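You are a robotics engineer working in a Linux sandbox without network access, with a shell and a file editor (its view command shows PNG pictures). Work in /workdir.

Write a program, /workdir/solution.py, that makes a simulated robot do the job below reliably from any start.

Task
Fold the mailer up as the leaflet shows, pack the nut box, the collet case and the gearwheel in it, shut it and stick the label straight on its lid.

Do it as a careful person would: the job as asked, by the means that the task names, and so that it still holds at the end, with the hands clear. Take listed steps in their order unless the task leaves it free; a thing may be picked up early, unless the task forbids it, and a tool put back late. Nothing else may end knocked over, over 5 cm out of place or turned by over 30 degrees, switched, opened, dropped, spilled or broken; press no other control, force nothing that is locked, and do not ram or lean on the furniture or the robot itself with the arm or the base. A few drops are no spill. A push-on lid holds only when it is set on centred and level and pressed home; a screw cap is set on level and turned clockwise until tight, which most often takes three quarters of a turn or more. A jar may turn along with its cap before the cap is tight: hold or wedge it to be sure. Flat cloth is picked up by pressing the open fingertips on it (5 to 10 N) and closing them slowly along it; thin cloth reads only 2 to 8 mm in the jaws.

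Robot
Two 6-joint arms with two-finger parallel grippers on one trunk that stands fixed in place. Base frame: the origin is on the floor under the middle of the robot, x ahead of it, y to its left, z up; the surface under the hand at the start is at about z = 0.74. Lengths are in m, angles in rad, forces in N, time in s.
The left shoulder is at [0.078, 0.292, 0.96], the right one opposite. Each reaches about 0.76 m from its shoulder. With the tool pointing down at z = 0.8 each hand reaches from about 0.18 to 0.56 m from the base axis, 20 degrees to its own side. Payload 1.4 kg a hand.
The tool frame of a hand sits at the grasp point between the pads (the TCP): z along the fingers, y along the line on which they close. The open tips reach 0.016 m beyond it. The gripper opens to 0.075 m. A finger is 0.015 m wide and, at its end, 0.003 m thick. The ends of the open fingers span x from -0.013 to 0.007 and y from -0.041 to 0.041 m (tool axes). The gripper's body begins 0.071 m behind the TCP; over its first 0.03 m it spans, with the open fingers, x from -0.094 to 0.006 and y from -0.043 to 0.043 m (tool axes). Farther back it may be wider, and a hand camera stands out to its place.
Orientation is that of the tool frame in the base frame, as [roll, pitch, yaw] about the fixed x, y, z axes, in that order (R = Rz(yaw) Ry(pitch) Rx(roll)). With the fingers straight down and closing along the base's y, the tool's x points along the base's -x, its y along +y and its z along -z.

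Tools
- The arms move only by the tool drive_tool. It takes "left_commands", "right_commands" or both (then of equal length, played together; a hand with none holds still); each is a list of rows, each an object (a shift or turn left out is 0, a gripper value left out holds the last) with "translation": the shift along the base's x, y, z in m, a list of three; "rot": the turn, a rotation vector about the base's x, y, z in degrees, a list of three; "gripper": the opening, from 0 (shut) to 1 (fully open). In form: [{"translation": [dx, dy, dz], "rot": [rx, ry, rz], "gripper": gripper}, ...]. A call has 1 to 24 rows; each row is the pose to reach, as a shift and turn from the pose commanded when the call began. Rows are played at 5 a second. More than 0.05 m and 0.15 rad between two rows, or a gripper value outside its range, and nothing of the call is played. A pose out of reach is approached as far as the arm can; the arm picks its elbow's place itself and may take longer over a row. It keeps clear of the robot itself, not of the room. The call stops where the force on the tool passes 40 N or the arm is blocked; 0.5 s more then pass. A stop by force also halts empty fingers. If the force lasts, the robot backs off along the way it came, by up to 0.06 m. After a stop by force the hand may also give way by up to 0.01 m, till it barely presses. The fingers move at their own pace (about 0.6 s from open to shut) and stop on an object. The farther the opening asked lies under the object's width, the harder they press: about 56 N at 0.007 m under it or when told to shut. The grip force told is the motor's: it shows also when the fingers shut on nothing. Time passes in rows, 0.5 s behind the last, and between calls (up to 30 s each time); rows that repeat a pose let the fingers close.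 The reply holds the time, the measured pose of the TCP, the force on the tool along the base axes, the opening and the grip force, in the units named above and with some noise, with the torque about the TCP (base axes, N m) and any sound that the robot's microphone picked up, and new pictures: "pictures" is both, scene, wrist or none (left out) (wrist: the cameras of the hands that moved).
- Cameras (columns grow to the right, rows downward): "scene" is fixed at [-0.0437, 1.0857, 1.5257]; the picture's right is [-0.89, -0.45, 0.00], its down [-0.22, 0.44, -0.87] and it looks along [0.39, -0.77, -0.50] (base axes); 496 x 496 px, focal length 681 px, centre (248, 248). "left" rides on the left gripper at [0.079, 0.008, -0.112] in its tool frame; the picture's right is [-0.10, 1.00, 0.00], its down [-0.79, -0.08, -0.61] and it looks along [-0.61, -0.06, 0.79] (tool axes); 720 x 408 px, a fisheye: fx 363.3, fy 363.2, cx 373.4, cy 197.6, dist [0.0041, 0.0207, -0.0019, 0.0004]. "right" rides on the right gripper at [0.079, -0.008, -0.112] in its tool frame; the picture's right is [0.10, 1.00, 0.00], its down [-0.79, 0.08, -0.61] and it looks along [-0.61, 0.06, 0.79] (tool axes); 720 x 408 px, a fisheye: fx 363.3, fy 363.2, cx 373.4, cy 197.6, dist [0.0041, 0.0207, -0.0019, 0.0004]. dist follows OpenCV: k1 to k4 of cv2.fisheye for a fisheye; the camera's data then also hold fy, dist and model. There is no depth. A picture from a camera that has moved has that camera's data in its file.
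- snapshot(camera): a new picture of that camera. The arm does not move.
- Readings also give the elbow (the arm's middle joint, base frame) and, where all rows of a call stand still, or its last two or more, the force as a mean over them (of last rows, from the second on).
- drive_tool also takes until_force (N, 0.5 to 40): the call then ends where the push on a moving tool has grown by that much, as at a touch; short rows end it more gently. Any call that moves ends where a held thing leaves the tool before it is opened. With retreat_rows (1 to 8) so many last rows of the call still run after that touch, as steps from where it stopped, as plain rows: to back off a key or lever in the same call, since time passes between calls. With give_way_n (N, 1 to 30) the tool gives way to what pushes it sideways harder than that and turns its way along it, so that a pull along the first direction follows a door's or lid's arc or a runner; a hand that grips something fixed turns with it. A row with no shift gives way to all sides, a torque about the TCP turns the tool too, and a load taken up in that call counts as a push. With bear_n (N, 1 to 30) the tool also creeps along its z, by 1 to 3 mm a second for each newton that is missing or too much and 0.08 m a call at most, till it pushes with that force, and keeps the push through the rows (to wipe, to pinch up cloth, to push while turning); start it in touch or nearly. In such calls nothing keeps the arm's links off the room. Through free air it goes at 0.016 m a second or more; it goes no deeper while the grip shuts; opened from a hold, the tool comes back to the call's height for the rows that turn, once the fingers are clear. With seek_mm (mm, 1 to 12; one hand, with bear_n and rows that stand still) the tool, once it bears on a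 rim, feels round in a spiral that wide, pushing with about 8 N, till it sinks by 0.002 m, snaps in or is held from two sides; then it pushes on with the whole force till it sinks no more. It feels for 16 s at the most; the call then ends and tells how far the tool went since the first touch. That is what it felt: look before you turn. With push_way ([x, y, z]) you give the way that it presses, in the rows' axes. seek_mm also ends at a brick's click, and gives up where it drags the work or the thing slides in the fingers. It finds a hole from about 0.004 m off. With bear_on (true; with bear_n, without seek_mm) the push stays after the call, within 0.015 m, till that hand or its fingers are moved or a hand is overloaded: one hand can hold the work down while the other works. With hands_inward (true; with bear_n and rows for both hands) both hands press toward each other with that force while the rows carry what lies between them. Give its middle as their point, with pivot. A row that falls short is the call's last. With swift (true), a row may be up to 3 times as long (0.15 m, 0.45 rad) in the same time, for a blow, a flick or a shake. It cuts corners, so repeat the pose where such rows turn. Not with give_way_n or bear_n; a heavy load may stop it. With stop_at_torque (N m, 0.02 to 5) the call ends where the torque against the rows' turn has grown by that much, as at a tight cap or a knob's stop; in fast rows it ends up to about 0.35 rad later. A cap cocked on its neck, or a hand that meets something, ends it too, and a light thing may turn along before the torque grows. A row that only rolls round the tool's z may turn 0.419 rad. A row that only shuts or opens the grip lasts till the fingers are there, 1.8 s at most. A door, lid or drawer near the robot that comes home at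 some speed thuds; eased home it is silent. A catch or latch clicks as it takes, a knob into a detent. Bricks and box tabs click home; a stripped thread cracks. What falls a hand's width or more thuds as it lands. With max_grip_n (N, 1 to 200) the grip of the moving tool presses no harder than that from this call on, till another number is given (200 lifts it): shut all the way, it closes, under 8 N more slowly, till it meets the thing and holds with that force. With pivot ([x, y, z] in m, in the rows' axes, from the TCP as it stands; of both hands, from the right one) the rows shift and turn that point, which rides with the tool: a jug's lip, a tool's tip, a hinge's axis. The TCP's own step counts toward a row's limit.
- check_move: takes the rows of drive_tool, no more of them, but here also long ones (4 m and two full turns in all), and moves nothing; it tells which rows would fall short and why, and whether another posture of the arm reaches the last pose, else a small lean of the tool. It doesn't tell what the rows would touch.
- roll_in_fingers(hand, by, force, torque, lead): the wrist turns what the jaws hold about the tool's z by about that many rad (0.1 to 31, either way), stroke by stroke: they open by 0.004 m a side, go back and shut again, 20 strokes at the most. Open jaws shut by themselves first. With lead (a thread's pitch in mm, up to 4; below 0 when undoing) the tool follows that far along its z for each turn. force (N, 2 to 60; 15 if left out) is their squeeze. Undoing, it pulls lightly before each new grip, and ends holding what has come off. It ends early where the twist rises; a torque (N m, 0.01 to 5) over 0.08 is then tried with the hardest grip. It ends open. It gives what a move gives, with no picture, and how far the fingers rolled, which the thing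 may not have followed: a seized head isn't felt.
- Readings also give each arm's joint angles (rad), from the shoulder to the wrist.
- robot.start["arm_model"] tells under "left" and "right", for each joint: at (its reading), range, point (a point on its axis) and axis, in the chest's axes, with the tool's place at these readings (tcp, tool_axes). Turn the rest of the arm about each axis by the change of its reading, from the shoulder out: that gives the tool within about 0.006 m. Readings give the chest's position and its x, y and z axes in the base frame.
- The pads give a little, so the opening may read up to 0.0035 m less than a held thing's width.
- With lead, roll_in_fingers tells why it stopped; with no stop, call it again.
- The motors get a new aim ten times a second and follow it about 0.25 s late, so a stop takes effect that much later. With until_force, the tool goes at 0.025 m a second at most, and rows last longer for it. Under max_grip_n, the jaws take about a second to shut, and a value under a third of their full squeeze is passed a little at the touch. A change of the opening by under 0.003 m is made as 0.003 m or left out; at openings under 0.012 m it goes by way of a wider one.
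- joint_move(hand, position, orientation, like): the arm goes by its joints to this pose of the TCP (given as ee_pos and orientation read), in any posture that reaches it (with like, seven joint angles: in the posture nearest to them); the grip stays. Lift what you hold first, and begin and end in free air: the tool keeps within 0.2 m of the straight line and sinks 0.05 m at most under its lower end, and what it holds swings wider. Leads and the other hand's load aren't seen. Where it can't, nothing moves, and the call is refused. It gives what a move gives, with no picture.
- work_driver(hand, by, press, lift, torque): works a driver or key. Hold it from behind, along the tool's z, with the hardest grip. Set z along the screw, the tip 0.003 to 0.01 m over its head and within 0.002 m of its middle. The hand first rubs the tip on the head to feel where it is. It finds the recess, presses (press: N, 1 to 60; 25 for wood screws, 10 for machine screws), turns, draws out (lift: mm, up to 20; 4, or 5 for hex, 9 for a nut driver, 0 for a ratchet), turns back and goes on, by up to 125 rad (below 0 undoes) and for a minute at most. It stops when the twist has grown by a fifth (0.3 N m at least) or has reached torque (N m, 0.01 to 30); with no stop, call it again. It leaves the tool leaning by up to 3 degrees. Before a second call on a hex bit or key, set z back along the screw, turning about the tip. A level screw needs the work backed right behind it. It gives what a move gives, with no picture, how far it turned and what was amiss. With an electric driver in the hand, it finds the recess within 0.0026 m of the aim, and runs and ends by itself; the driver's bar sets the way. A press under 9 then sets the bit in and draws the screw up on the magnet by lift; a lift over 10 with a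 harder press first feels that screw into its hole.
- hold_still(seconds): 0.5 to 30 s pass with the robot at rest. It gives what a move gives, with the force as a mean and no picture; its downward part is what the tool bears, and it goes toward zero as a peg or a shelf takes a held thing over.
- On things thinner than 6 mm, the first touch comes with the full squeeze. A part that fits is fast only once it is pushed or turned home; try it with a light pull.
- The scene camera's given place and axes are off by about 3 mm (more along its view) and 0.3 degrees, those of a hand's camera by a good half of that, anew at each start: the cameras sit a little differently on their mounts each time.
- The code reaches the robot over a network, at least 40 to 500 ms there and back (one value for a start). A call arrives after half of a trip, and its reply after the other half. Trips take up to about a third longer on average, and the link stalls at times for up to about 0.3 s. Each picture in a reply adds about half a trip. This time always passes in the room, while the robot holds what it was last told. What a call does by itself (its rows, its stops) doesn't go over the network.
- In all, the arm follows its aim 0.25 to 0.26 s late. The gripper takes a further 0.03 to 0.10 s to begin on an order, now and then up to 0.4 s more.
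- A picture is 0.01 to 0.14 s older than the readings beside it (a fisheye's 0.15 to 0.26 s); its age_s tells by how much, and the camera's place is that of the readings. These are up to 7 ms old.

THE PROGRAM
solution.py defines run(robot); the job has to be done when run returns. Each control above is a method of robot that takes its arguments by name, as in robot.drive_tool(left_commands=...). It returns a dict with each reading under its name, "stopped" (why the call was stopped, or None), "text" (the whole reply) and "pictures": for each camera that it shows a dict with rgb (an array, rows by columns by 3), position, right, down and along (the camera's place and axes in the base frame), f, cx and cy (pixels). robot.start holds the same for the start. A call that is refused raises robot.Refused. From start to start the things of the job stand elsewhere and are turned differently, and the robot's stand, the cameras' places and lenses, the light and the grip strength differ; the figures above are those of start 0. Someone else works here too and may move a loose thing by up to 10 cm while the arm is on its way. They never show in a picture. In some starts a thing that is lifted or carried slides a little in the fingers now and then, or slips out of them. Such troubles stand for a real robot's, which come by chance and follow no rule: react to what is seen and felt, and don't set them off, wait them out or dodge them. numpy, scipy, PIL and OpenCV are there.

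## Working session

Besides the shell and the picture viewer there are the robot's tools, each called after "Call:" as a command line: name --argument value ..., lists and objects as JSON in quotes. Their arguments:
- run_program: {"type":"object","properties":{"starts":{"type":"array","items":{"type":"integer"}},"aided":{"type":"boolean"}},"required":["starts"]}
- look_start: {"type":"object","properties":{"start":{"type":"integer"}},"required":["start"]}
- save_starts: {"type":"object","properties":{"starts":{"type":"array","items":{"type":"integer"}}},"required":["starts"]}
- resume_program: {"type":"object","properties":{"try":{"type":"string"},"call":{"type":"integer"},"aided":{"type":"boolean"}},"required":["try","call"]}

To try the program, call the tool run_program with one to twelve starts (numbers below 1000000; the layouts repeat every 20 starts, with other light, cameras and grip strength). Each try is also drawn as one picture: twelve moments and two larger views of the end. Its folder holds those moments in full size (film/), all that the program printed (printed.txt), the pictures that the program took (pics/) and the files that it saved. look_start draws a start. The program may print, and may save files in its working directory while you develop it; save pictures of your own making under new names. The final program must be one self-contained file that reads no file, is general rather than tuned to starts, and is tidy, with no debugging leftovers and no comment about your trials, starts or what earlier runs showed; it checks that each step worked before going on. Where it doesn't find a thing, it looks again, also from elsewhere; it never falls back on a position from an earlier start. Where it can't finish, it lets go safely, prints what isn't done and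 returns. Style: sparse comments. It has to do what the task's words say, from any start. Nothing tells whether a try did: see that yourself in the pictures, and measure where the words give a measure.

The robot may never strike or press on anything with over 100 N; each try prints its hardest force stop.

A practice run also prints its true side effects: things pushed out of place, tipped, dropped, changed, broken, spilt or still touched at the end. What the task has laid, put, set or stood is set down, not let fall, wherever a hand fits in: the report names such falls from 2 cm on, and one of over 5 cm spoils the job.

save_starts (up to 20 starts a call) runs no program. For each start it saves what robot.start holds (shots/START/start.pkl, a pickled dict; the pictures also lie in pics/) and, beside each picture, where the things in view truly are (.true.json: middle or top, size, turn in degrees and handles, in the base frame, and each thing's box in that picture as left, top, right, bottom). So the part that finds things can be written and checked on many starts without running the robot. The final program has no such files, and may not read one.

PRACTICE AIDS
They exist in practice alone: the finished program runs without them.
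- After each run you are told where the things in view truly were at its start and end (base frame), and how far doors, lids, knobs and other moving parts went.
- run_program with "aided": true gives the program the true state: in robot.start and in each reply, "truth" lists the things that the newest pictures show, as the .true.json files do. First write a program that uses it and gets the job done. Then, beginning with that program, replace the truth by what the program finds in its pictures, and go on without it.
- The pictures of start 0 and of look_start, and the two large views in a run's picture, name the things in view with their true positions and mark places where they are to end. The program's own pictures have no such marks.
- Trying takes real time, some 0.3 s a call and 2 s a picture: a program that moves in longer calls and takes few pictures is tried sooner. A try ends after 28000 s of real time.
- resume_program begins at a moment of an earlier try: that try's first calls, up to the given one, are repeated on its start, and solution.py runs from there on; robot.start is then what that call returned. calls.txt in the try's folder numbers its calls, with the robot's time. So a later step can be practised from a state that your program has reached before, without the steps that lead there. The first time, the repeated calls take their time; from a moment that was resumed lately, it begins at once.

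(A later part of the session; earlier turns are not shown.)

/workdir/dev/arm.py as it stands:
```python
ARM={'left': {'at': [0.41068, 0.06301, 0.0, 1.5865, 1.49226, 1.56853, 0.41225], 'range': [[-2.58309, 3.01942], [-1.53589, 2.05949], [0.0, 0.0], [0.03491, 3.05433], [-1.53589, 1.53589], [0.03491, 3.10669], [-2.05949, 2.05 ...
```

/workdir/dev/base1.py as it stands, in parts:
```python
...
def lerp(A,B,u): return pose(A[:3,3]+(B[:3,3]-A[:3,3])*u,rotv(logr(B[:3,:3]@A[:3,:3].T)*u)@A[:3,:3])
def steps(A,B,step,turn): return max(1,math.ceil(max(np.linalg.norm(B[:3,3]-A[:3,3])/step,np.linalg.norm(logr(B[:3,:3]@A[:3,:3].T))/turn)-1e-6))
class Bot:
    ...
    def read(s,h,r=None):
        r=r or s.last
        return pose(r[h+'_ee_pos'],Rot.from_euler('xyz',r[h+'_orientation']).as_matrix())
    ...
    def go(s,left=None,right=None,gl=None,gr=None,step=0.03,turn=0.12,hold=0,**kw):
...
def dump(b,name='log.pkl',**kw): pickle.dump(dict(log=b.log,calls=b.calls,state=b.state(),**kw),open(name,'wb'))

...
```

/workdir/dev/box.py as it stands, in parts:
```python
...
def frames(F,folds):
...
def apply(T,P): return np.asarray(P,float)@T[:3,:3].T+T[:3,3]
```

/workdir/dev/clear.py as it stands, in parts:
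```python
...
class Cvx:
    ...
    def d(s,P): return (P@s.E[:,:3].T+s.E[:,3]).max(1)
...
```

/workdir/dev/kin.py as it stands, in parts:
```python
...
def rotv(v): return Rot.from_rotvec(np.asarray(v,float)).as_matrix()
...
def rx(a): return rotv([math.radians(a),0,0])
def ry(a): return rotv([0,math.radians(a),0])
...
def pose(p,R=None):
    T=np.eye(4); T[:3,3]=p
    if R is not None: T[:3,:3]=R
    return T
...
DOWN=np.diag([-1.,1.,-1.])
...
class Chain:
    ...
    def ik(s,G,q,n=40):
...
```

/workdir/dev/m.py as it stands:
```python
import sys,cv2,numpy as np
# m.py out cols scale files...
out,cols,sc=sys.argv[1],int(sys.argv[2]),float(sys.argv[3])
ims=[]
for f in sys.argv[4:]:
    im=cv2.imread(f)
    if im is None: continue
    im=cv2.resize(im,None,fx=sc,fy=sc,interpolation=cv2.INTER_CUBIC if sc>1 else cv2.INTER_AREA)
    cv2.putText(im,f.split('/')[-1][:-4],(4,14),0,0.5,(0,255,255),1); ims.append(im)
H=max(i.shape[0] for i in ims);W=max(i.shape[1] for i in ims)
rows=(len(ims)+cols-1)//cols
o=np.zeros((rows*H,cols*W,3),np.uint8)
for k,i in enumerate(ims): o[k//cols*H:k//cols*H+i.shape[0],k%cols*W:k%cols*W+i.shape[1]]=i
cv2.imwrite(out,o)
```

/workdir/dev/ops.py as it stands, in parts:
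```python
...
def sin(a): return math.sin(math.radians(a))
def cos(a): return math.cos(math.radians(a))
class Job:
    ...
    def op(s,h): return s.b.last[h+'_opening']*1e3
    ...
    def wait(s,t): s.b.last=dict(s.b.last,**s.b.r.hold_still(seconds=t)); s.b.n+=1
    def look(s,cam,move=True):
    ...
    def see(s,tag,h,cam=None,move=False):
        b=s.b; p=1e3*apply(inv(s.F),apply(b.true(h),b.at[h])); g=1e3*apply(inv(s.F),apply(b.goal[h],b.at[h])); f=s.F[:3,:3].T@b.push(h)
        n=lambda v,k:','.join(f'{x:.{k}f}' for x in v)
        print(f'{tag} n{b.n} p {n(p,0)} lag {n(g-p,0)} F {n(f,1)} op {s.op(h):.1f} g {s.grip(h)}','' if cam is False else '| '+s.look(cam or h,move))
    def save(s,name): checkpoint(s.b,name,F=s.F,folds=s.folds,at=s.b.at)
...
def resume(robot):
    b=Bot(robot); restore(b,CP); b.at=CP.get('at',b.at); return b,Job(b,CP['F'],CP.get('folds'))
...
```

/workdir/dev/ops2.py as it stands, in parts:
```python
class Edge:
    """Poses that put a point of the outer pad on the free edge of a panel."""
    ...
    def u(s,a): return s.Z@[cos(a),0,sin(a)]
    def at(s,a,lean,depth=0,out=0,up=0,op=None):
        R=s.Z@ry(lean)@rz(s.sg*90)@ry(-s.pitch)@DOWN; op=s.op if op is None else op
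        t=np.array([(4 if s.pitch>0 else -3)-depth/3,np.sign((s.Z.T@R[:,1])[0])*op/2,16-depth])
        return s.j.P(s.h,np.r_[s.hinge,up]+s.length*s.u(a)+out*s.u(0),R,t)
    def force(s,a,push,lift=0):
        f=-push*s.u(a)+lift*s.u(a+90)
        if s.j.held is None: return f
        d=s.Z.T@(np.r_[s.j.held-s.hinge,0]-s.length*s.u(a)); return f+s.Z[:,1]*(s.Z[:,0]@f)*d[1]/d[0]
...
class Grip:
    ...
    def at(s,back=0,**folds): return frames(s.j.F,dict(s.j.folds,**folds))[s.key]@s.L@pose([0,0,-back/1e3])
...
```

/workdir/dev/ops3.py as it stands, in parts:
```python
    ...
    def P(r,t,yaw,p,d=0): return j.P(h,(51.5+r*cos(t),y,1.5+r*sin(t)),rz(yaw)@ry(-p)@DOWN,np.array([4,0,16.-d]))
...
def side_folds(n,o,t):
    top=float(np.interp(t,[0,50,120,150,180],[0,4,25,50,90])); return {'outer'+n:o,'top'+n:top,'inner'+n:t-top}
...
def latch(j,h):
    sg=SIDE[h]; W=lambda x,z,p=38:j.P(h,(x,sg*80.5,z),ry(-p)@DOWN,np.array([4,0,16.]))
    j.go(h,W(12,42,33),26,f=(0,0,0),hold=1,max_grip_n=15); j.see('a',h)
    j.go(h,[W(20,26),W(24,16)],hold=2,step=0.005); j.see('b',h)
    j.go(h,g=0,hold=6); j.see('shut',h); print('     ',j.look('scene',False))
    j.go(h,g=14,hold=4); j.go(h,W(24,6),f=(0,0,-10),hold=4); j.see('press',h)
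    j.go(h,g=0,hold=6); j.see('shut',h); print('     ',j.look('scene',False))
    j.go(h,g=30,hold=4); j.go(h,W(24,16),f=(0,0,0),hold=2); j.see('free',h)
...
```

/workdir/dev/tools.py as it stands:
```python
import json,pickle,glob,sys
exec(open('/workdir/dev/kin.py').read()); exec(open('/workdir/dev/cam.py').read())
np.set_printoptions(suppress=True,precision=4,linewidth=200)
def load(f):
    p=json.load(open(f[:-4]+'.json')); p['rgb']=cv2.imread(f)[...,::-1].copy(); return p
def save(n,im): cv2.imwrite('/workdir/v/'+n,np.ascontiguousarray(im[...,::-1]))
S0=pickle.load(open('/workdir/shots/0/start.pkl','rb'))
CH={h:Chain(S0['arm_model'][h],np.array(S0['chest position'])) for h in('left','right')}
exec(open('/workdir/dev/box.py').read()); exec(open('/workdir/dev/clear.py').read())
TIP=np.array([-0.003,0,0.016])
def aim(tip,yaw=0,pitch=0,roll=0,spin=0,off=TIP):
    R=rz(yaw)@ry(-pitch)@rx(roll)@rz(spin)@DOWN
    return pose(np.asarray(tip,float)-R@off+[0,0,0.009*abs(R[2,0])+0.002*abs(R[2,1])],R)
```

Call:
resume_program --try "066_start9" --call 200 --aided true

```text
start 9: the program ran to its end; ended at 386 s after 27 calls; force stops 0; side effects: spares box is still touched; spares box right side is still touched; picture: runs/067_start9/film.png
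truly, at the start (base frame, m): mailer middle [0.38, -0.086, 0.741], turned -84.0 degrees; nut box middle [0.446, 0.284, 0.748], turned 22.0 degrees; mailer inside top [0.384, -0.085, 0.743], turned -84.0 degrees; collet case middle [0.367, 0.377, 0.748], turned -94.0 degrees; gearwheel middle [0.304, 0.219, 0.748], turned -131.0 degrees; label middle [0.56, -0.28, 0.806], turned -90.0 degrees; mailer left inner wall middle [0.36, 0.1, 0.741], turned to -0.0 degrees (shut 90.0, open 0.0); mailer front wall middle [0.296, -0.095, 0.741], turned to 0.0 degrees (shut 90.0, open 0.0); mailer left wall top middle [0.364, 0.065, 0.741], turned to -0.0 degrees (shut 90.0, open 0.0); mailer left front ear middle [0.287, 0.007, 0.741], turned to -0.0 degrees (shut 90.0, open 0.0); mailer left outer wall middle [0.367, 0.03, 0.741], turned to -0.0 degrees (shut 90.0, open 0.0); mailer right front ear middle [0.308, -0.197, 0.741], turned to -0.0 degrees (shut 90.0, open 0.0); mailer left back ear middle [0.451, 0.025, 0.741], turned to 0.0 degrees (shut 90.0, open 0.0); mailer right outer wall middle [0.392, -0.201, 0.741], turned to -0.0 degrees (shut 90.0, open 0.0); mailer back wall middle [0.463, -0.077, 0.741], turned to -0.0 degrees (shut 90.0, open 0.0); leaflet middle [0.634, 0.293, 0.873], turned -91.0 degrees
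truly, at the end (base frame, m): mailer middle [0.353, -0.043, 0.741], turned -91.0 degrees; nut box middle [0.446, 0.284, 0.748], turned 22.0 degrees; mailer inside top [0.357, -0.043, 0.743], turned -91.0 degrees; collet case middle [0.367, 0.377, 0.748], turned -94.0 degrees; gearwheel middle [0.304, 0.219, 0.748], turned -131.0 degrees; label middle [0.56, -0.28, 0.806], turned -90.0 degrees; mailer right outer wall middle [0.352, -0.113, 0.771], turned to 114.4 degrees (shut 90.0, open 0.0); mailer left outer wall middle [0.355, 0.073, 0.742], turned to 0.1 degrees (shut 90.0, open 0.0); mailer right wall top middle [0.352, -0.098, 0.804], turned to 1.2 degrees (shut 90.0, open 0.0); mailer right back ear middle [0.416, -0.11, 0.775], turned to 129.1 degrees (shut 90.0, open 0.0); mailer left front ear middle [0.281, 0.06, 0.763], turned to -6.3 degrees (shut 90.0, open 0.0); mailer right front ear middle [0.291, -0.105, 0.774], turned to 141.9 degrees (shut 90.0, open 0.0); mailer left wall top middle [0.355, 0.108, 0.742], turned to -0.1 degrees (shut 90.0, open 0.0); mailer left back ear middle [0.43, 0.058, 0.761], turned to -0.6 degrees (shut 90.0, open 0.0); mailer right inner wall middle [0.353, -0.068, 0.819], turned to 41.1 degrees (shut 90.0, open 0.0); mailer front wall middle [0.28, -0.042, 0.766], turned to 48.5 degrees (shut 90.0, open 0.0)
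truly, parts that move: mailer left inner wall turns from 90 (shut) to 0 (open) degrees: -0 at the start, -0 to 0.1 on the way, 0.1 at the end; mailer front wall turns from 90 (shut) to 0 (open) degrees: 0 at the start, 0 to 86.2 on the way, 48.5 at the end; mailer left wall top turns from 90 (shut) to 0 (open) degrees: -0 at the start, -0.1 to -0 on the way, -0.1 at the end; mailer left front ear turns from 90 (shut) to 0 (open) degrees: -0 at the start, -9.3 to -0 on the way, -6.3 at the end; mailer left outer wall turns from 90 (shut) to 0 (open) degrees: -0 at the start, -0 to 0.1 on the way, 0.1 at the end; mailer right front ear turns from 90 (shut) to 0 (open) degrees: -0 at the start, -0 to 158.9 on the way, 141.9 at the end; mailer left back ear turns from 90 (shut) to 0 (open) degrees: 0 at the start, -0.6 to 0 on the way, -0.6 at the end; mailer right outer wall turns from 90 (shut) to 0 (open) degrees: -0 at the start, -0 to 130 on the way, 114.4 at the end
over n202 p -4,-83,77 lag -1,4,-7 F 4.1,2.7,-9.2 op 0.0 g 7.1 | M [0.353, -0.044, 0.741] -1 0 beR 94 feL -9 feR 94 innerR 42 outerR 91 wingR 22
CHECKPOINT h 203
open n204 p 8,-77,74 lag 0,1,-4 F 3.0,5.0,-5.3 op 69.9 g 0.1 | M [0.353, -0.044, 0.741] -1 0 beR 132 front 74 feL -9 feR 134 innerR 42 outerR 99 topR 6
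carry n206 p 10,-60,66 lag -2,21,10 F 1.3,7.5,-3.3 op 51.2 g 0.2 | M [0.353, -0.043, 0.741] -1 0 beR 152 front 57 feL -9 feR 154 innerR 42 outerR 113
down n208 p 10,-49,60 lag -2,2,-11 F 5.0,4.1,-11.8 op 38.1 g 0.1 | M [0.353, -0.043, 0.741] -1 0 beR 155 front 44 feL -5 feR 159 innerR 42 outerR 123
down n210 p 12,-46,55 lag -4,-10,-18 F 7.4,2.9,-15.5 op 29.2 g 0.1 | M [0.353, -0.043, 0.741] -1 0 beR 146 front 30 feL -3 feR 147 innerR 42 outerR 130
CHECKPOINT i 211
a n212 p 16,-75,51 lag -4,-6,-9 F 3.3,0.6,-7.1 op 26.2 g 0.0 | M [0.353, -0.043, 0.741] -1 0 beR 128 front 36 feL -4 feR 132 innerR 42 outerR 117
b n214 p 26,-90,20 lag -2,9,-4 F 2.1,2.3,-5.2 op 26.2 g 0.0 | M [0.353, -0.043, 0.741] -1 0 beR 125 front 44 feL -5 feR 134 innerR 42 outerR 114
shut n216 p 26,-86,19 lag -2,5,-3 F 1.4,1.3,-3.3 op 0.0 g 27.3 | M [0.353, -0.043, 0.741] -1 0 beR 112 front 47 feL -6 feR 118 innerR 41 outerR 107
      M [0.353, -0.043, 0.741] -1 0 beR 112 front 47 feL -6 feR 118 innerR 41 outerR 107
press n220 p 15,-93,-1 lag 9,13,7 F 0.3,1.3,-9.4 op 13.8 g 0.1 | M [0.353, -0.043, 0.741] -1 0 beR 128 front 47 feL -6 feR 140 innerR 41 outerR 114
shut n222 p 15,-89,-1 lag 9,8,7 F 0.1,0.5,-8.6 op 0.0 g 19.4 | M [0.353, -0.043, 0.741] -1 0 beR 131 front 48 feL -6 feR 143 innerR 41 outerR 116 topR 3
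      M [0.353, -0.043, 0.741] -1 0 beR 131 front 48 feL -6 feR 143 innerR 41 outerR 116 topR 3
free n226 p 16,-100,7 lag 8,20,9 F -1.1,2.4,2.7 op 29.8 g 0.1 | M [0.353, -0.043, 0.741] -1 0 beR 129 front 49 feL -6 feR 142 innerR 41 outerR 114
CHECKPOINT j 227
```

```bash
cd /workdir; ls runs/067_start9/pics | head -6; python3 dev/m.py v/a.png 2 0.8 $(ls runs/066_start9/pics/*_right.png | sed -n '3,4p') $(ls runs/067_start9/pics/*_right.png | sed -n '1p') runs/058_start9/pics/240_left.png
```

```text
246_right.json
246_right.png
249_right.json
249_right.png
251_right.json
251_right.png
```

View /workdir/v/a.png

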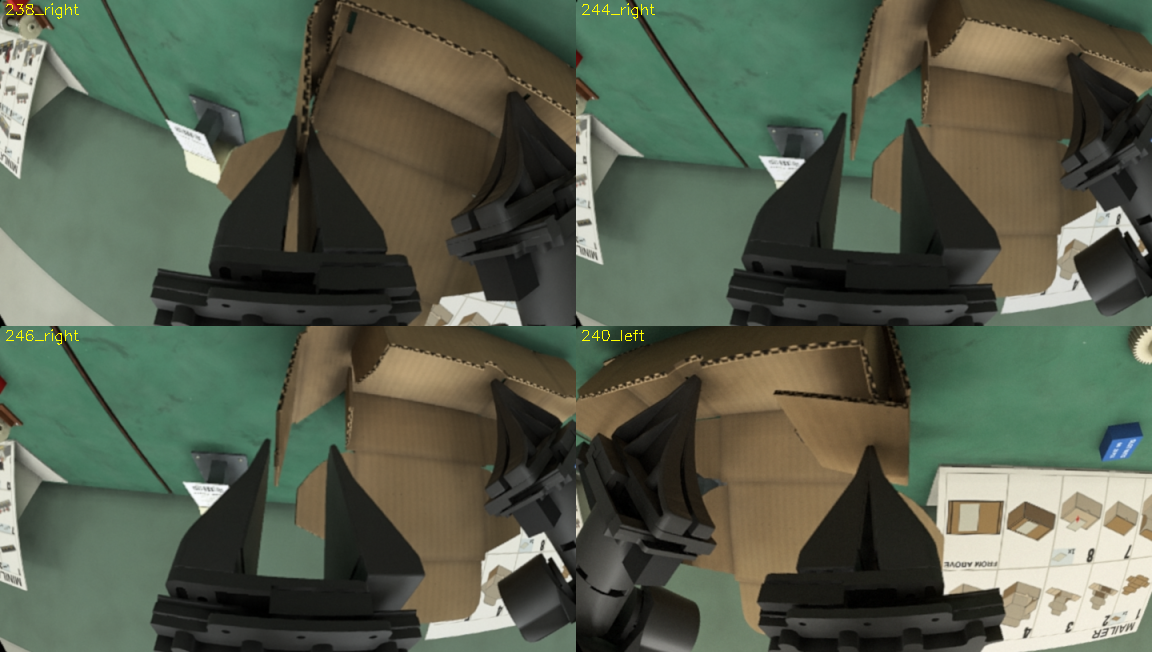

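```bash
cd /workdir/dev; cat >> ops3.py <<'E'
def sweep(j,h,hinge,az,length,a0,top,pitch,lean,deep=18,push=4,wait=6,back=0.62):
    """Shut fingers get under a panel's free edge and push it round."""
    e=Edge(j,h,hinge,az,length,pitch); d0=min(length*sin(a0)+1.5,deep)
    def W(a,out=0,up=0):
        l=lean(a); d=float(np.interp(a,[max(a0,20),max(a0+5,55)],[d0,deep])); e.length=length
        if a>101-l: e.length=length-d; d=0
        return e.at(a,l,d,out,up,-6-0.38*d)
    F=lambda a:e.force(a/2,np.interp(a,[5,45,70],[push,1.5,0]),0)+e.u(a+90)*(0.7+a/200)
    down=np.array([0,0,-3.*(d0<deep)])
    j.go(h,[W(a0,14,45),W(a0,12,3)],0,f=(0,0,0),hold=1,max_grip_n=20); j.go(h,W(a0,10),f=down,hold=1)
    j.go(h,[W(a0,4),W(a0)],f=e.force(0,push)+down,hold=2,step=0.005); j.see('contact',h,False)
    A=[a0,a0+2,a0+5]+list(np.arange(a0+10,top-3,6))+[top]
    for B in([a for a in A if a<50],[a for a in A if a>=50]): j.go(h,[W(a) for a in B],f=[F(a) for a in B],hold=1); j.see(f' {B[-1]:.0f}',h)
    j.wait(wait)
    j.go(h,[W(a) for a in np.linspace(top,top*back-8,6)],f=[(0,0,0)]); a=top*back-8
    j.go(h,[W(a,10,3),W(a,20,50)],hold=1); j.see('rest',h,move=True)
def crease(j,h):
    sg=SIDE[h]; n='RL'[sg>0]
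    sweep(j,h,(-25,sg*151.7),sg*90,66.4,j.folds['inner'+n],168,12,lambda a:np.interp(a,[90,150],[25,10]))
def outer_push(j,h):
    sg=SIDE[h]; n='RL'[sg>0]
    sweep(j,h,(-28,sg*83.2),sg*90,72.5,3,92,18,lambda a:25,deep=22,push=6)
def straddle(j,h):
    sg=SIDE[h]; n='RL'[sg>0]; key='inner'+n; t=j.folds[key]+j.folds.get('top'+n,0); o=j.folds['outer'+n]
    R=lambda roll,p=33:rx(-sg*roll)@ry(-p)@DOWN
    def S(o,t,roll=None,op=None):
        T=frames(np.eye(4),side_folds(n,o,t)); A=apply(T[key],[0.008,sg*0.197,0])*1e3; B=apply(T['outer'+n],[0.008,sg*0.131,0])*1e3; B[2]=min(B[2],A[2])
        if roll is None: roll=math.degrees(math.atan2(A[2]-B[2],abs(B[1]-A[1])))
        if op is None: op=np.linalg.norm(A-B)
        return j.P(h,A+[0,0,3*abs(cos(o+t))],R(roll),np.array([-3,-sg*op/2,16.])),op
    def do(K,tag,**kw):
        G=[S(*k) for k in K]; P=[];O=[]; A,a=j.b.goal[h],j.op(h)
        for B,c in G:
            m=max(steps(A,B,0.006,0.1),int(abs(c-a)/8)+1); P+=[lerp(A,B,i/m) for i in range(1,m+1)]; O+=list(np.linspace(a,c,m+1)[1:]); A,a=B,c
        j.go(h,P,O,hold=2,**kw); j.see(tag,h)
    G=S(o,t,37,72)[0]; j.go(h,[pose([0,0,0.02])@G@pose([0,0,-0.05]),G@pose([0,0,-0.012])],72,f=(0,0,0),hold=1,max_grip_n=20); j.see('by',h)
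    do([(o,t,37,72),(o+5,t+2)],'on',f=(0,0,-0.5))
    do([(70,t),(90,t)],'carry',f=(0,-sg*1.2,-0.5))
    do([(90,130)],'down',f=(0,-sg*0.7,-1))
    do([(90,150)],'down',f=(0,0,-0.5))
    j.save('i')
    latch(j,h)
E
cat > e16.py <<'E'
def run(robot):
    b,j=resume(robot); h='right'
    j.go(h,[j.A(20,-215,130,0,10)])
    crease(j,h); j.save('g1'); j.folds['outerR']=0
    outer_push(j,h); j.save('g2'); dump(b)
    if not 35<j.folds['outerR']<70: print(j.look('scene')); return
    straddle(j,h)
    j.save('j'); dump(b)
E
./mk ../runs/064_start9/cp_g.pkl e16.py
```

```text
(no output)
```

Call:
resume_program --try "064_start9" --call 182 --aided true

```text
start 9: the program ran to its end; ended at 361 s after 24 calls; force stops 0; side effects: spares box is still touched; picture: runs/068_start9/film.png
truly, at the start (base frame, m): mailer middle [0.38, -0.086, 0.741], turned -84.0 degrees; nut box middle [0.446, 0.284, 0.748], turned 22.0 degrees; mailer inside top [0.384, -0.085, 0.743], turned -84.0 degrees; collet case middle [0.367, 0.377, 0.748], turned -94.0 degrees; gearwheel middle [0.304, 0.219, 0.748], turned -131.0 degrees; label middle [0.56, -0.28, 0.806], turned -90.0 degrees; mailer left inner wall middle [0.36, 0.1, 0.741], turned to -0.0 degrees (shut 90.0, open 0.0); mailer front wall middle [0.296, -0.095, 0.741], turned to 0.0 degrees (shut 90.0, open 0.0); mailer left wall top middle [0.364, 0.065, 0.741], turned to -0.0 degrees (shut 90.0, open 0.0); mailer left front ear middle [0.287, 0.007, 0.741], turned to -0.0 degrees (shut 90.0, open 0.0); mailer left outer wall middle [0.367, 0.03, 0.741], turned to -0.0 degrees (shut 90.0, open 0.0); mailer right front ear middle [0.308, -0.197, 0.741], turned to -0.0 degrees (shut 90.0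, open 0.0); mailer left back ear middle [0.451, 0.025, 0.741], turned to 0.0 degrees (shut 90.0, open 0.0); mailer right outer wall middle [0.392, -0.201, 0.741], turned to -0.0 degrees (shut 90.0, open 0.0); mailer back wall middle [0.463, -0.077, 0.741], turned to -0.0 degrees (shut 90.0, open 0.0); leaflet middle [0.634, 0.293, 0.873], turned -91.0 degrees
truly, at the end (base frame, m): mailer middle [0.353, -0.043, 0.741], turned -91.0 degrees; nut box middle [0.446, 0.284, 0.748], turned 22.0 degrees; mailer inside top [0.357, -0.043, 0.743], turned -91.0 degrees; collet case middle [0.367, 0.377, 0.748], turned -94.0 degrees; gearwheel middle [0.304, 0.219, 0.748], turned -131.0 degrees; label middle [0.56, -0.28, 0.806], turned -90.0 degrees; mailer left outer wall middle [0.355, 0.073, 0.742], turned to 0.0 degrees (shut 90.0, open 0.0); mailer left front ear middle [0.298, 0.06, 0.772], turned to -9.3 degrees (shut 90.0, open 0.0); mailer right inner wall middle [0.351, -0.189, 0.783], turned to 91.6 degrees (shut 90.0, open 0.0); mailer left back ear middle [0.413, 0.059, 0.772], turned to -0.6 degrees (shut 90.0, open 0.0); mailer left wall top middle [0.356, 0.109, 0.742], turned to -0.1 degrees (shut 90.0, open 0.0); mailer front wall middle [0.3, -0.042, 0.774], turned to 86.2 degrees (shut 90.0, open 0.0); mailer right wall top middle [0.351, -0.194, 0.751], turned to 5.5 degrees (shut 90.0, open 0.0); mailer right front ear middle [0.321, -0.126, 0.774], turned to 80.1 degrees (shut 90.0, open 0.0); mailer back wall middle [0.412, -0.044, 0.773], turned to 77.8 degrees (shut 90.0, open 0.0); mailer right outer wall middle [0.351, -0.159, 0.746], turned to 7.9 degrees (shut 90.0, open 0.0)
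truly, parts that move: mailer left inner wall turns from 90 (shut) to 0 (open) degrees: -0 at the start, -0 to 0.1 on the way, 0.1 at the end; mailer front wall turns from 90 (shut) to 0 (open) degrees: 0 at the start, 0 to 86.2 on the way, 86.2 at the end; mailer left wall top turns from 90 (shut) to 0 (open) degrees: -0 at the start, -0.1 to -0 on the way, -0.1 at the end; mailer left front ear turns from 90 (shut) to 0 (open) degrees: -0 at the start, -9.3 to -0 on the way, -9.3 at the end; mailer left outer wall turns from 90 (shut) to 0 (open) degrees: -0 at the start, -0 to -0 on the way, 0 at the end; mailer right front ear turns from 90 (shut) to 0 (open) degrees: -0 at the start, -0 to 80.3 on the way, 80.1 at the end; mailer left back ear turns from 90 (shut) to 0 (open) degrees: 0 at the start, -0.6 to 0 on the way, -0.6 at the end; mailer right outer wall turns from 90 (shut) to 0 (open) degrees: -0 at the start, -0 to 23.9 on the way, 7.9 at the end
contact n186 p -25,-217,22 lag 0,3,0 F 0.7,5.5,-1.5 op 0.0 g 38.1 
 48 n187 p -25,-198,48 lag -0,1,1 F -0.3,1.7,0.7 op 0.0 g 38.6 | M [0.353, -0.044, 0.741] -1 0 back 82 front 86 feL -9 feR 80 innerR 47 topR 3
 168 n189 p -28,-109,10 lag 3,5,-0 F 0.4,1.8,-3.7 op 0.0 g 38.5 | M [0.353, -0.044, 0.741] -1 0 beR 82 front 86 feL -9 feR 80 innerR 154 topR 17
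rest n193 p -27,-168,95 lag 2,2,3 F -0.1,-0.3,1.4 op 0.0 g 38.0 | M [0.353, -0.044, 0.741] -1 0 back 78 front 86 feL -9 feR 80 innerR 91 wingR 21
CHECKPOINT g1 194
contact n197 p -30,-156,7 lag 2,1,-3 F 1.9,9.4,-8.8 op 0.0 g 39.0 
 49 n198 p -29,-153,45 lag 1,22,9 F 0.0,8.3,-0.1 op 0.0 g 38.8 | M [0.353, -0.043, 0.741] -1 0 back 78 front 86 feL -9 feR 80 innerR 92 outerR 18 topR 7
 92 n200 p -29,-143,32 lag 1,61,18 F 0.6,16.3,-6.5 op 0.0 g 38.9 | M [0.353, -0.043, 0.741] -1 0 back 78 front 86 feL -9 feR 80 innerR 98 outerR 24 topR 10
rest n204 p -29,-153,102 lag 1,3,3 F -0.1,-0.0,0.9 op 0.0 g 38.9 | M [0.353, -0.043, 0.741] -1 0 back 78 front 86 feL -9 feR 80 innerR 92 outerR 8 topR 6
CHECKPOINT g2 205
M [0.353, -0.043, 0.741] -1 0 back 78 front 86 feL -9 feR 80 innerR 92 outerR 8 topR 6
```

```bash
cd /workdir/dev
sed -i 's/\[max(a0,20),max(a0+5,55)\]/[52,76]/; s/168,12,lambda/170,21,lambda/; s/3,92,18,lambda/3,92,21,lambda/' ops3.py
cat > e16.py <<'E'
def run(robot):
    b,j=resume(robot); h='right'
    j.go(h,[j.A(20,-215,130,0,10)])
    crease(j,h); j.save('g1'); j.folds['outerR']=0
    outer_push(j,h); j.save('g2'); dump(b)
    if not 35<j.folds['outerR']<70: print(j.look('scene')); return
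    straddle(j,h)
    j.save('j'); dump(b)
E
./mk ../runs/064_start9/cp_g.pkl e16.py
```

```text
(no output)
```

Call:
resume_program --try "064_start9" --call 182 --aided true

```text
start 9: the program ran to its end; ended at 361 s after 24 calls; force stops 0; side effects: spares box is still touched; picture: runs/069_start9/film.png
truly, at the start (base frame, m): mailer middle [0.38, -0.086, 0.741], turned -84.0 degrees; nut box middle [0.446, 0.284, 0.748], turned 22.0 degrees; mailer inside top [0.384, -0.085, 0.743], turned -84.0 degrees; collet case middle [0.367, 0.377, 0.748], turned -94.0 degrees; gearwheel middle [0.304, 0.219, 0.748], turned -131.0 degrees; label middle [0.56, -0.28, 0.806], turned -90.0 degrees; mailer left inner wall middle [0.36, 0.1, 0.741], turned to -0.0 degrees (shut 90.0, open 0.0); mailer front wall middle [0.296, -0.095, 0.741], turned to 0.0 degrees (shut 90.0, open 0.0); mailer left wall top middle [0.364, 0.065, 0.741], turned to -0.0 degrees (shut 90.0, open 0.0); mailer left front ear middle [0.287, 0.007, 0.741], turned to -0.0 degrees (shut 90.0, open 0.0); mailer left outer wall middle [0.367, 0.03, 0.741], turned to -0.0 degrees (shut 90.0, open 0.0); mailer right front ear middle [0.308, -0.197, 0.741], turned to -0.0 degrees (shut 90.0, open 0.0); mailer left back ear middle [0.451, 0.025, 0.741], turned to 0.0 degrees (shut 90.0, open 0.0); mailer right outer wall middle [0.392, -0.201, 0.741], turned to -0.0 degrees (shut 90.0, open 0.0); mailer back wall middle [0.463, -0.077, 0.741], turned to -0.0 degrees (shut 90.0, open 0.0); leaflet middle [0.634, 0.293, 0.873], turned -91.0 degrees
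truly, at the end (base frame, m): mailer middle [0.353, -0.043, 0.741], turned -91.0 degrees; nut box middle [0.446, 0.284, 0.748], turned 22.0 degrees; mailer inside top [0.357, -0.043, 0.743], turned -91.0 degrees; collet case middle [0.367, 0.377, 0.748], turned -94.0 degrees; gearwheel middle [0.304, 0.219, 0.748], turned -131.0 degrees; label middle [0.56, -0.28, 0.806], turned -90.0 degrees; mailer left outer wall middle [0.355, 0.073, 0.742], turned to 0.0 degrees (shut 90.0, open 0.0); mailer left front ear middle [0.298, 0.06, 0.772], turned to -9.3 degrees (shut 90.0, open 0.0); mailer left back ear middle [0.411, 0.059, 0.772], turned to -0.6 degrees (shut 90.0, open 0.0); mailer right inner wall middle [0.351, -0.184, 0.787], turned to 91.6 degrees (shut 90.0, open 0.0); mailer left wall top middle [0.356, 0.109, 0.742], turned to -0.1 degrees (shut 90.0, open 0.0); mailer front wall middle [0.3, -0.042, 0.774], turned to 85.9 degrees (shut 90.0, open 0.0); mailer back wall middle [0.409, -0.044, 0.774], turned to 82.2 degrees (shut 90.0, open 0.0); mailer right wall top middle [0.351, -0.193, 0.756], turned to 9.6 degrees (shut 90.0, open 0.0); mailer right front ear middle [0.32, -0.126, 0.774], turned to 80.1 degrees (shut 90.0, open 0.0); mailer right lid wing middle [0.411, -0.138, 0.856], turned to 22.1 degrees (shut 90.0, open 0.0)
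truly, parts that move: mailer left inner wall turns from 90 (shut) to 0 (open) degrees: -0 at the start, -0 to 0.1 on the way, 0.1 at the end; mailer front wall turns from 90 (shut) to 0 (open) degrees: 0 at the start, 0 to 86.2 on the way, 85.9 at the end; mailer left wall top turns from 90 (shut) to 0 (open) degrees: -0 at the start, -0.1 to -0 on the way, -0.1 at the end; mailer left front ear turns from 90 (shut) to 0 (open) degrees: -0 at the start, -9.3 to -0 on the way, -9.3 at the end; mailer left outer wall turns from 90 (shut) to 0 (open) degrees: -0 at the start, -0 to -0 on the way, 0 at the end; mailer right front ear turns from 90 (shut) to 0 (open) degrees: -0 at the start, -0 to 80.5 on the way, 80.1 at the end; mailer left back ear turns from 90 (shut) to 0 (open) degrees: 0 at the start, -0.6 to 0 on the way, -0.6 at the end; mailer right outer wall turns from 90 (shut) to 0 (open) degrees: -0 at the start, -0 to 34.7 on the way, 33.5 at the end
contact n186 p -27,-217,22 lag 2,3,1 F 1.3,6.0,-2.4 op 0.0 g 38.1 
 48 n187 p -25,-196,48 lag 0,0,1 F -0.3,1.2,1.4 op 0.0 g 38.6 | M [0.353, -0.044, 0.741] -1 0 back 82 front 86 feL -9 feR 80 innerR 48 topR 3
 170 n189 p -27,-110,8 lag 2,5,0 F 0.7,1.9,-4.1 op 0.0 g 38.5 | M [0.353, -0.044, 0.741] -1 0 beR 82 front 86 feL -9 feR 80 innerR 154 topR 22
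rest n193 p -27,-167,95 lag 2,2,3 F -0.3,-0.5,1.3 op 0.0 g 38.0 | M [0.353, -0.044, 0.741] -1 0 back 82 front 86 feL -9 feR 80 innerR 91 topR 10
CHECKPOINT g1 194
contact n197 p -30,-156,7 lag 2,0,-3 F 2.5,9.7,-9.7 op 0.0 g 38.8 
 49 n198 p -29,-141,49 lag 1,10,5 F -0.2,4.0,0.6 op 0.0 g 38.8 | M [0.353, -0.043, 0.741] -1 0 back 82 front 86 feL -9 feR 80 innerR 92 outerR 35 topR 10
 92 n200 p -29,-142,32 lag 1,61,18 F 1.2,16.4,-7.6 op 0.0 g 38.4 | M [0.353, -0.043, 0.741] -1 0 back 82 front 86 feL -9 feR 80 innerR 98 outerR 24 topR 15
rest n204 p -30,-153,102 lag 2,2,3 F -0.2,-0.5,1.2 op 0.0 g 38.0 | M [0.353, -0.043, 0.741] -1 0 back 82 front 86 feL -9 feR 80 innerR 92 topR 10 wingR 22
CHECKPOINT g2 205
M [0.353, -0.043, 0.741] -1 0 back 82 front 86 feL -9 feR 80 innerR 92 topR 10 wingR 22
```

```bash
cd /workdir/dev; cat > an15.py <<'E'
exec(open('tools.py').read()); exec(open('arm.py').read())
KP=np.array([80,80,80,10,10,10.]); ch={h:Chain(ARM[h],np.array([0,0,0.96])) for h in ARM}
for runs in (['052','055','060','063'],['030','031']):
  for h in('left','right'):
    R=[]
    for f in sum([glob.glob(f'../runs/{n}_*/log.pkl') for n in runs],[]):
        L=pickle.load(open(f,'rb'))['calls']; prev=None
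        for a,kw,r,cmd in L:
            rows=a.get(h+'_commands')
            if rows and prev is not None and not r['stopped'] and 'reach' not in r['text']:
                A=prev[h]; q=np.array(r[h+'_joint angles'])[J]; T=pose(r[h+'_ee_pos'],Rot.from_euler('xyz',r[h+'_orientation']).as_matrix()); q=ch[h].ik(T,q)[0]
                Q=[ch[h].ik(pose(A[:3,3]+w['translation'],rotv(np.radians(w['rot']))@A[:3,:3]),q)[0] for w in rows[-4:]]
                if len(Q)>=3 and T[2,3]>0.83 and r[h+'_opening']>0.02: R.append((KP*(Q[-1]-q),Q[-1]-Q[0]))
            prev=cmd
    if not R: continue
    t=np.array([r[0] for r in R]); d=np.array([r[1] for r in R])
    print(runs,h,len(R))
    for i in range(6):
        p,n=t[d[:,i]>0.02,i],t[d[:,i]<-0.02,i]; print('  ',i,np.round(np.sort(p),2)[:9],np.round(np.sort(n),2)[-9:])
E
python3 an15.py; ls ../runs | sed -n '28,33p'
```

```text
['052', '055', '060', '063'] right 10
   0 [0.07] [-0.5  -0.39 -0.18 -0.07]
   1 [0.1  0.49] [-0.11 -0.02  0.05]
   2 [] [-0.57 -0.53 -0.37 -0.23 -0.15  0.06]
   3 [-0.01  0.    0.01  0.02  0.04  0.04  0.07] []
   4 [-0.    0.02] []
   5 [0.02 0.02] [0.01 0.07]
['030', '031'] right 4
   0 [0.03] [-0.19]
   1 [0.3  0.34 0.48 0.83] []
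   2 [-0.06] [-1.07 -0.29  0.01]
   3 [-0.02  0.05  0.13] [0.06]
   4 [-0.01] [-0.07]
   5 [-0.01  0.01] [-0.09]
027_start9
028_start9
029_start0
029_start13
029_start17
029_start5
```

```bash
cd /workdir/dev; python3 - <<'E'
s=open('ops3.py').read()
s=s.replace("F=lambda a:e.force(a/2,np.interp(a,[5,45,70],[push,1.5,0]),0)+e.u(a+90)*(0.7+a/200)","F=lambda a:e.force(a/2,np.interp(a,[5,45,70],[push,1.5,0]),0)+e.u(a+90)*(0.7+a/200)+[0,0,np.interp(a,[a0,a0+8,70,90],[0,1.8,1.8,0])]")
s=s.replace("3,92,21,lambda a:25","3,92,21,lambda a:np.interp(a,[10,45],[25,33])")
open('ops3.py','w').write(s)
E
cat > e16.py <<'E'
def run(robot):
    b,j=resume(robot); h='right'
    j.folds['outerR']=0
    outer_push(j,h); j.save('g2'); dump(b)
    if not 35<j.folds['outerR']<70: print(j.look('scene')); j.folds['outerR']=46
    straddle(j,h)
    j.save('j'); dump(b)
E
./mk ../runs/069_start9/cp_g1.pkl e16.py
```

```text
(no output)
```

Call:
resume_program --try "069_start9" --call 194 --aided true

```text
start 9: the program ran to its end; ended at 388 s after 38 calls; force stops 0; side effects: spares box is still touched; spares box right back ear is still touched; picture: runs/070_start9/film.png
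truly, at the start (base frame, m): mailer middle [0.38, -0.086, 0.741], turned -84.0 degrees; nut box middle [0.446, 0.284, 0.748], turned 22.0 degrees; mailer inside top [0.384, -0.085, 0.743], turned -84.0 degrees; collet case middle [0.367, 0.377, 0.748], turned -94.0 degrees; gearwheel middle [0.304, 0.219, 0.748], turned -131.0 degrees; label middle [0.56, -0.28, 0.806], turned -90.0 degrees; mailer left inner wall middle [0.36, 0.1, 0.741], turned to -0.0 degrees (shut 90.0, open 0.0); mailer front wall middle [0.296, -0.095, 0.741], turned to 0.0 degrees (shut 90.0, open 0.0); mailer left wall top middle [0.364, 0.065, 0.741], turned to -0.0 degrees (shut 90.0, open 0.0); mailer left front ear middle [0.287, 0.007, 0.741], turned to -0.0 degrees (shut 90.0, open 0.0); mailer left outer wall middle [0.367, 0.03, 0.741], turned to -0.0 degrees (shut 90.0, open 0.0); mailer right front ear middle [0.308, -0.197, 0.741], turned to -0.0 degrees (shut 90.0, open 0.0); mailer left back ear middle [0.451, 0.025, 0.741], turned to 0.0 degrees (shut 90.0, open 0.0); mailer right outer wall middle [0.392, -0.201, 0.741], turned to -0.0 degrees (shut 90.0, open 0.0); mailer back wall middle [0.463, -0.077, 0.741], turned to -0.0 degrees (shut 90.0, open 0.0); leaflet middle [0.634, 0.293, 0.873], turned -91.0 degrees
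truly, at the end (base frame, m): mailer middle [0.353, -0.043, 0.741], turned -91.0 degrees; nut box middle [0.446, 0.284, 0.748], turned 22.0 degrees; mailer inside top [0.357, -0.043, 0.743], turned -91.0 degrees; collet case middle [0.367, 0.377, 0.748], turned -94.0 degrees; gearwheel middle [0.304, 0.219, 0.748], turned -131.0 degrees; label middle [0.56, -0.28, 0.806], turned -90.0 degrees; mailer right back ear middle [0.396, -0.139, 0.776], turned to 46.7 degrees (shut 90.0, open 0.0); mailer right outer wall middle [0.351, -0.159, 0.747], turned to 8.9 degrees (shut 90.0, open 0.0); mailer left outer wall middle [0.355, 0.073, 0.742], turned to 0.0 degrees (shut 90.0, open 0.0); mailer right front ear middle [0.318, -0.132, 0.774], turned to 64.4 degrees (shut 90.0, open 0.0); mailer left front ear middle [0.298, 0.06, 0.772], turned to -9.3 degrees (shut 90.0, open 0.0); mailer right inner wall middle [0.351, -0.186, 0.784], turned to 91.0 degrees (shut 90.0, open 0.0); mailer right wall top middle [0.351, -0.194, 0.753], turned to 9.7 degrees (shut 90.0, open 0.0); mailer left back ear middle [0.415, 0.058, 0.771], turned to -0.6 degrees (shut 90.0, open 0.0); mailer left wall top middle [0.356, 0.109, 0.742], turned to -0.1 degrees (shut 90.0, open 0.0); mailer front wall middle [0.299, -0.042, 0.774], turned to 85.7 degrees (shut 90.0, open 0.0)
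truly, parts that move: mailer left inner wall turns from 90 (shut) to 0 (open) degrees: -0 at the start, -0 to 0.1 on the way, 0.1 at the end; mailer front wall turns from 90 (shut) to 0 (open) degrees: 0 at the start, 0 to 92.4 on the way, 85.7 at the end; mailer left wall top turns from 90 (shut) to 0 (open) degrees: -0 at the start, -0.1 to -0 on the way, -0.1 at the end; mailer left front ear turns from 90 (shut) to 0 (open) degrees: -0 at the start, -9.3 to -0 on the way, -9.3 at the end; mailer left outer wall turns from 90 (shut) to 0 (open) degrees: -0 at the start, -0 to -0 on the way, 0 at the end; mailer right front ear turns from 90 (shut) to 0 (open) degrees: -0 at the start, -0 to 80.5 on the way, 64.4 at the end; mailer left back ear turns from 90 (shut) to 0 (open) degrees: 0 at the start, -0.6 to 0 on the way, -0.6 at the end; mailer right outer wall turns from 90 (shut) to 0 (open) degrees: -0 at the start, -0 to 36.3 on the way, 8.9 at the end
ag 2,0,-3 F 2.5,9.7,-9.8 op 0.0 g 37.7 
 49 n198 p -29,-141,51 lag 1,11,4 F 1.5,7.2,-1.5 op 0.0 g 38.9 | M [0.353, -0.043, 0.741] -1 0 back 82 front 86 feL -9 feR 80 innerR 92 outerR 36 topR 10
 92 n200 p -29,-146,23 lag 1,65,27 F 2.6,19.9,-8.1 op 0.0 g 38.3 | M [0.353, -0.043, 0.741] -1 0 back 82 front 86 feL -9 feR 80 innerR 99 outerR 16 topR 15
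rest n204 p -29,-153,102 lag 1,2,3 F 0.0,-0.2,0.7 op 0.0 g 38.4 | M [0.353, -0.043, 0.741] -1 0 back 82 front 86 feL -9 feR 80 innerR 92 topR 10 wingR 22
CHECKPOINT g2 205
M [0.353, -0.043, 0.741] -1 0 back 82 front 86 feL -9 feR 80 innerR 92 topR 10 wingR 22
by n207 p 2,-104,89 lag -0,1,1 F 0.2,0.6,-0.7 op 72.2 g 0.1 | M [0.353, -0.043, 0.741] -1 0 beR 82 front 86 feL -9 feR 80 innerR 92 outerR 13 topR 10
on n209 p 10,-90,80 lag -2,1,1 F -0.3,0.4,-0.8 op 48.3 g 0.2 | M [0.353, -0.043, 0.741] -1 0 beR 82 feL -9 feR 80 innerR 133 outerR 11 topR 14 wingR 22
carry n211 p 7,-36,70 lag 1,-3,-1 F 0.2,0.3,-0.3 op 48.3 g 0.0 | M [0.353, -0.043, 0.741] -1 0 beR 82 front 86 feL -9 feR 80 innerR 92 outerR 15 wingR 22
down n213 p 6,-45,48 lag 2,-1,1 F 0.2,0.0,-0.3 op 37.7 g 0.1 | M [0.353, -0.043, 0.741] -1 0 beR 82 front 86 feL -9 feR 80 innerR 92 outerR 15 wingR 22
down n215 p 7,-56,37 lag 1,0,-0 F 0.7,0.1,-1.4 op 28.7 g 0.1 | M [0.353, -0.043, 0.741] -1 0 beR 78 front 86 feL -9 feR 71 innerR 92 outerR 15 topR 10
CHECKPOINT i 216
a n217 p 10,-81,40 lag 2,1,2 F -0.4,-0.2,1.4 op 25.7 g 0.1 | M [0.353, -0.043, 0.741] -1 0 beR 66 front 85 feL -9 feR 70 innerR 92 outerR 15 topR 10
b n219 p 23,-79,18 lag 1,-2,-2 F 1.4,-0.1,-2.3 op 25.7 g 0.1 | M [0.353, -0.043, 0.741] -1 0 beR 56 front 85 feL -9 feR 70 innerR 92 outerR 15 topR 10
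shut n221 p 24,-80,16 lag 0,-0,-0 F 0.1,-0.2,-0.3 op 0.0 g 12.4 | M [0.353, -0.043, 0.741] -1 0 beR 66 front 85 feL -9 feR 70 innerR 92 outerR 15 topR 10
      M [0.353, -0.043, 0.741] -1 0 beR 66 front 85 feL -9 feR 70 innerR 92 outerR 15 topR 10
press n225 p 26,-80,6 lag -2,-1,-0 F -0.9,0.0,-8.9 op 13.9 g 0.1 | M [0.353, -0.043, 0.741] -1 0 beR 54 front 92 feL -9 feR 69 innerR 91 outerR 2 topR 10
shut n227 p 27,-84,5 lag -3,3,1 F -1.8,0.3,-7.3 op 0.0 g 12.9 | M [0.353, -0.043, 0.741] -1 0 beR 58 front 92 feL -9 feR 73 innerR 91 outerR 3 topR 10
      M [0.353, -0.043, 0.741] -1 0 beR 58 front 92 feL -9 feR 73 innerR 91 outerR 3 topR 10
free n231 p 22,-82,13 lag 2,2,3 F -1.2,-0.3,2.6 op 29.9 g 0.1 | M [0.353, -0.043, 0.741] -1 0 beR 47 front 86 feL -9 feR 64 innerR 91 outerR 9 topR 10
CHECKPOINT j 232
```

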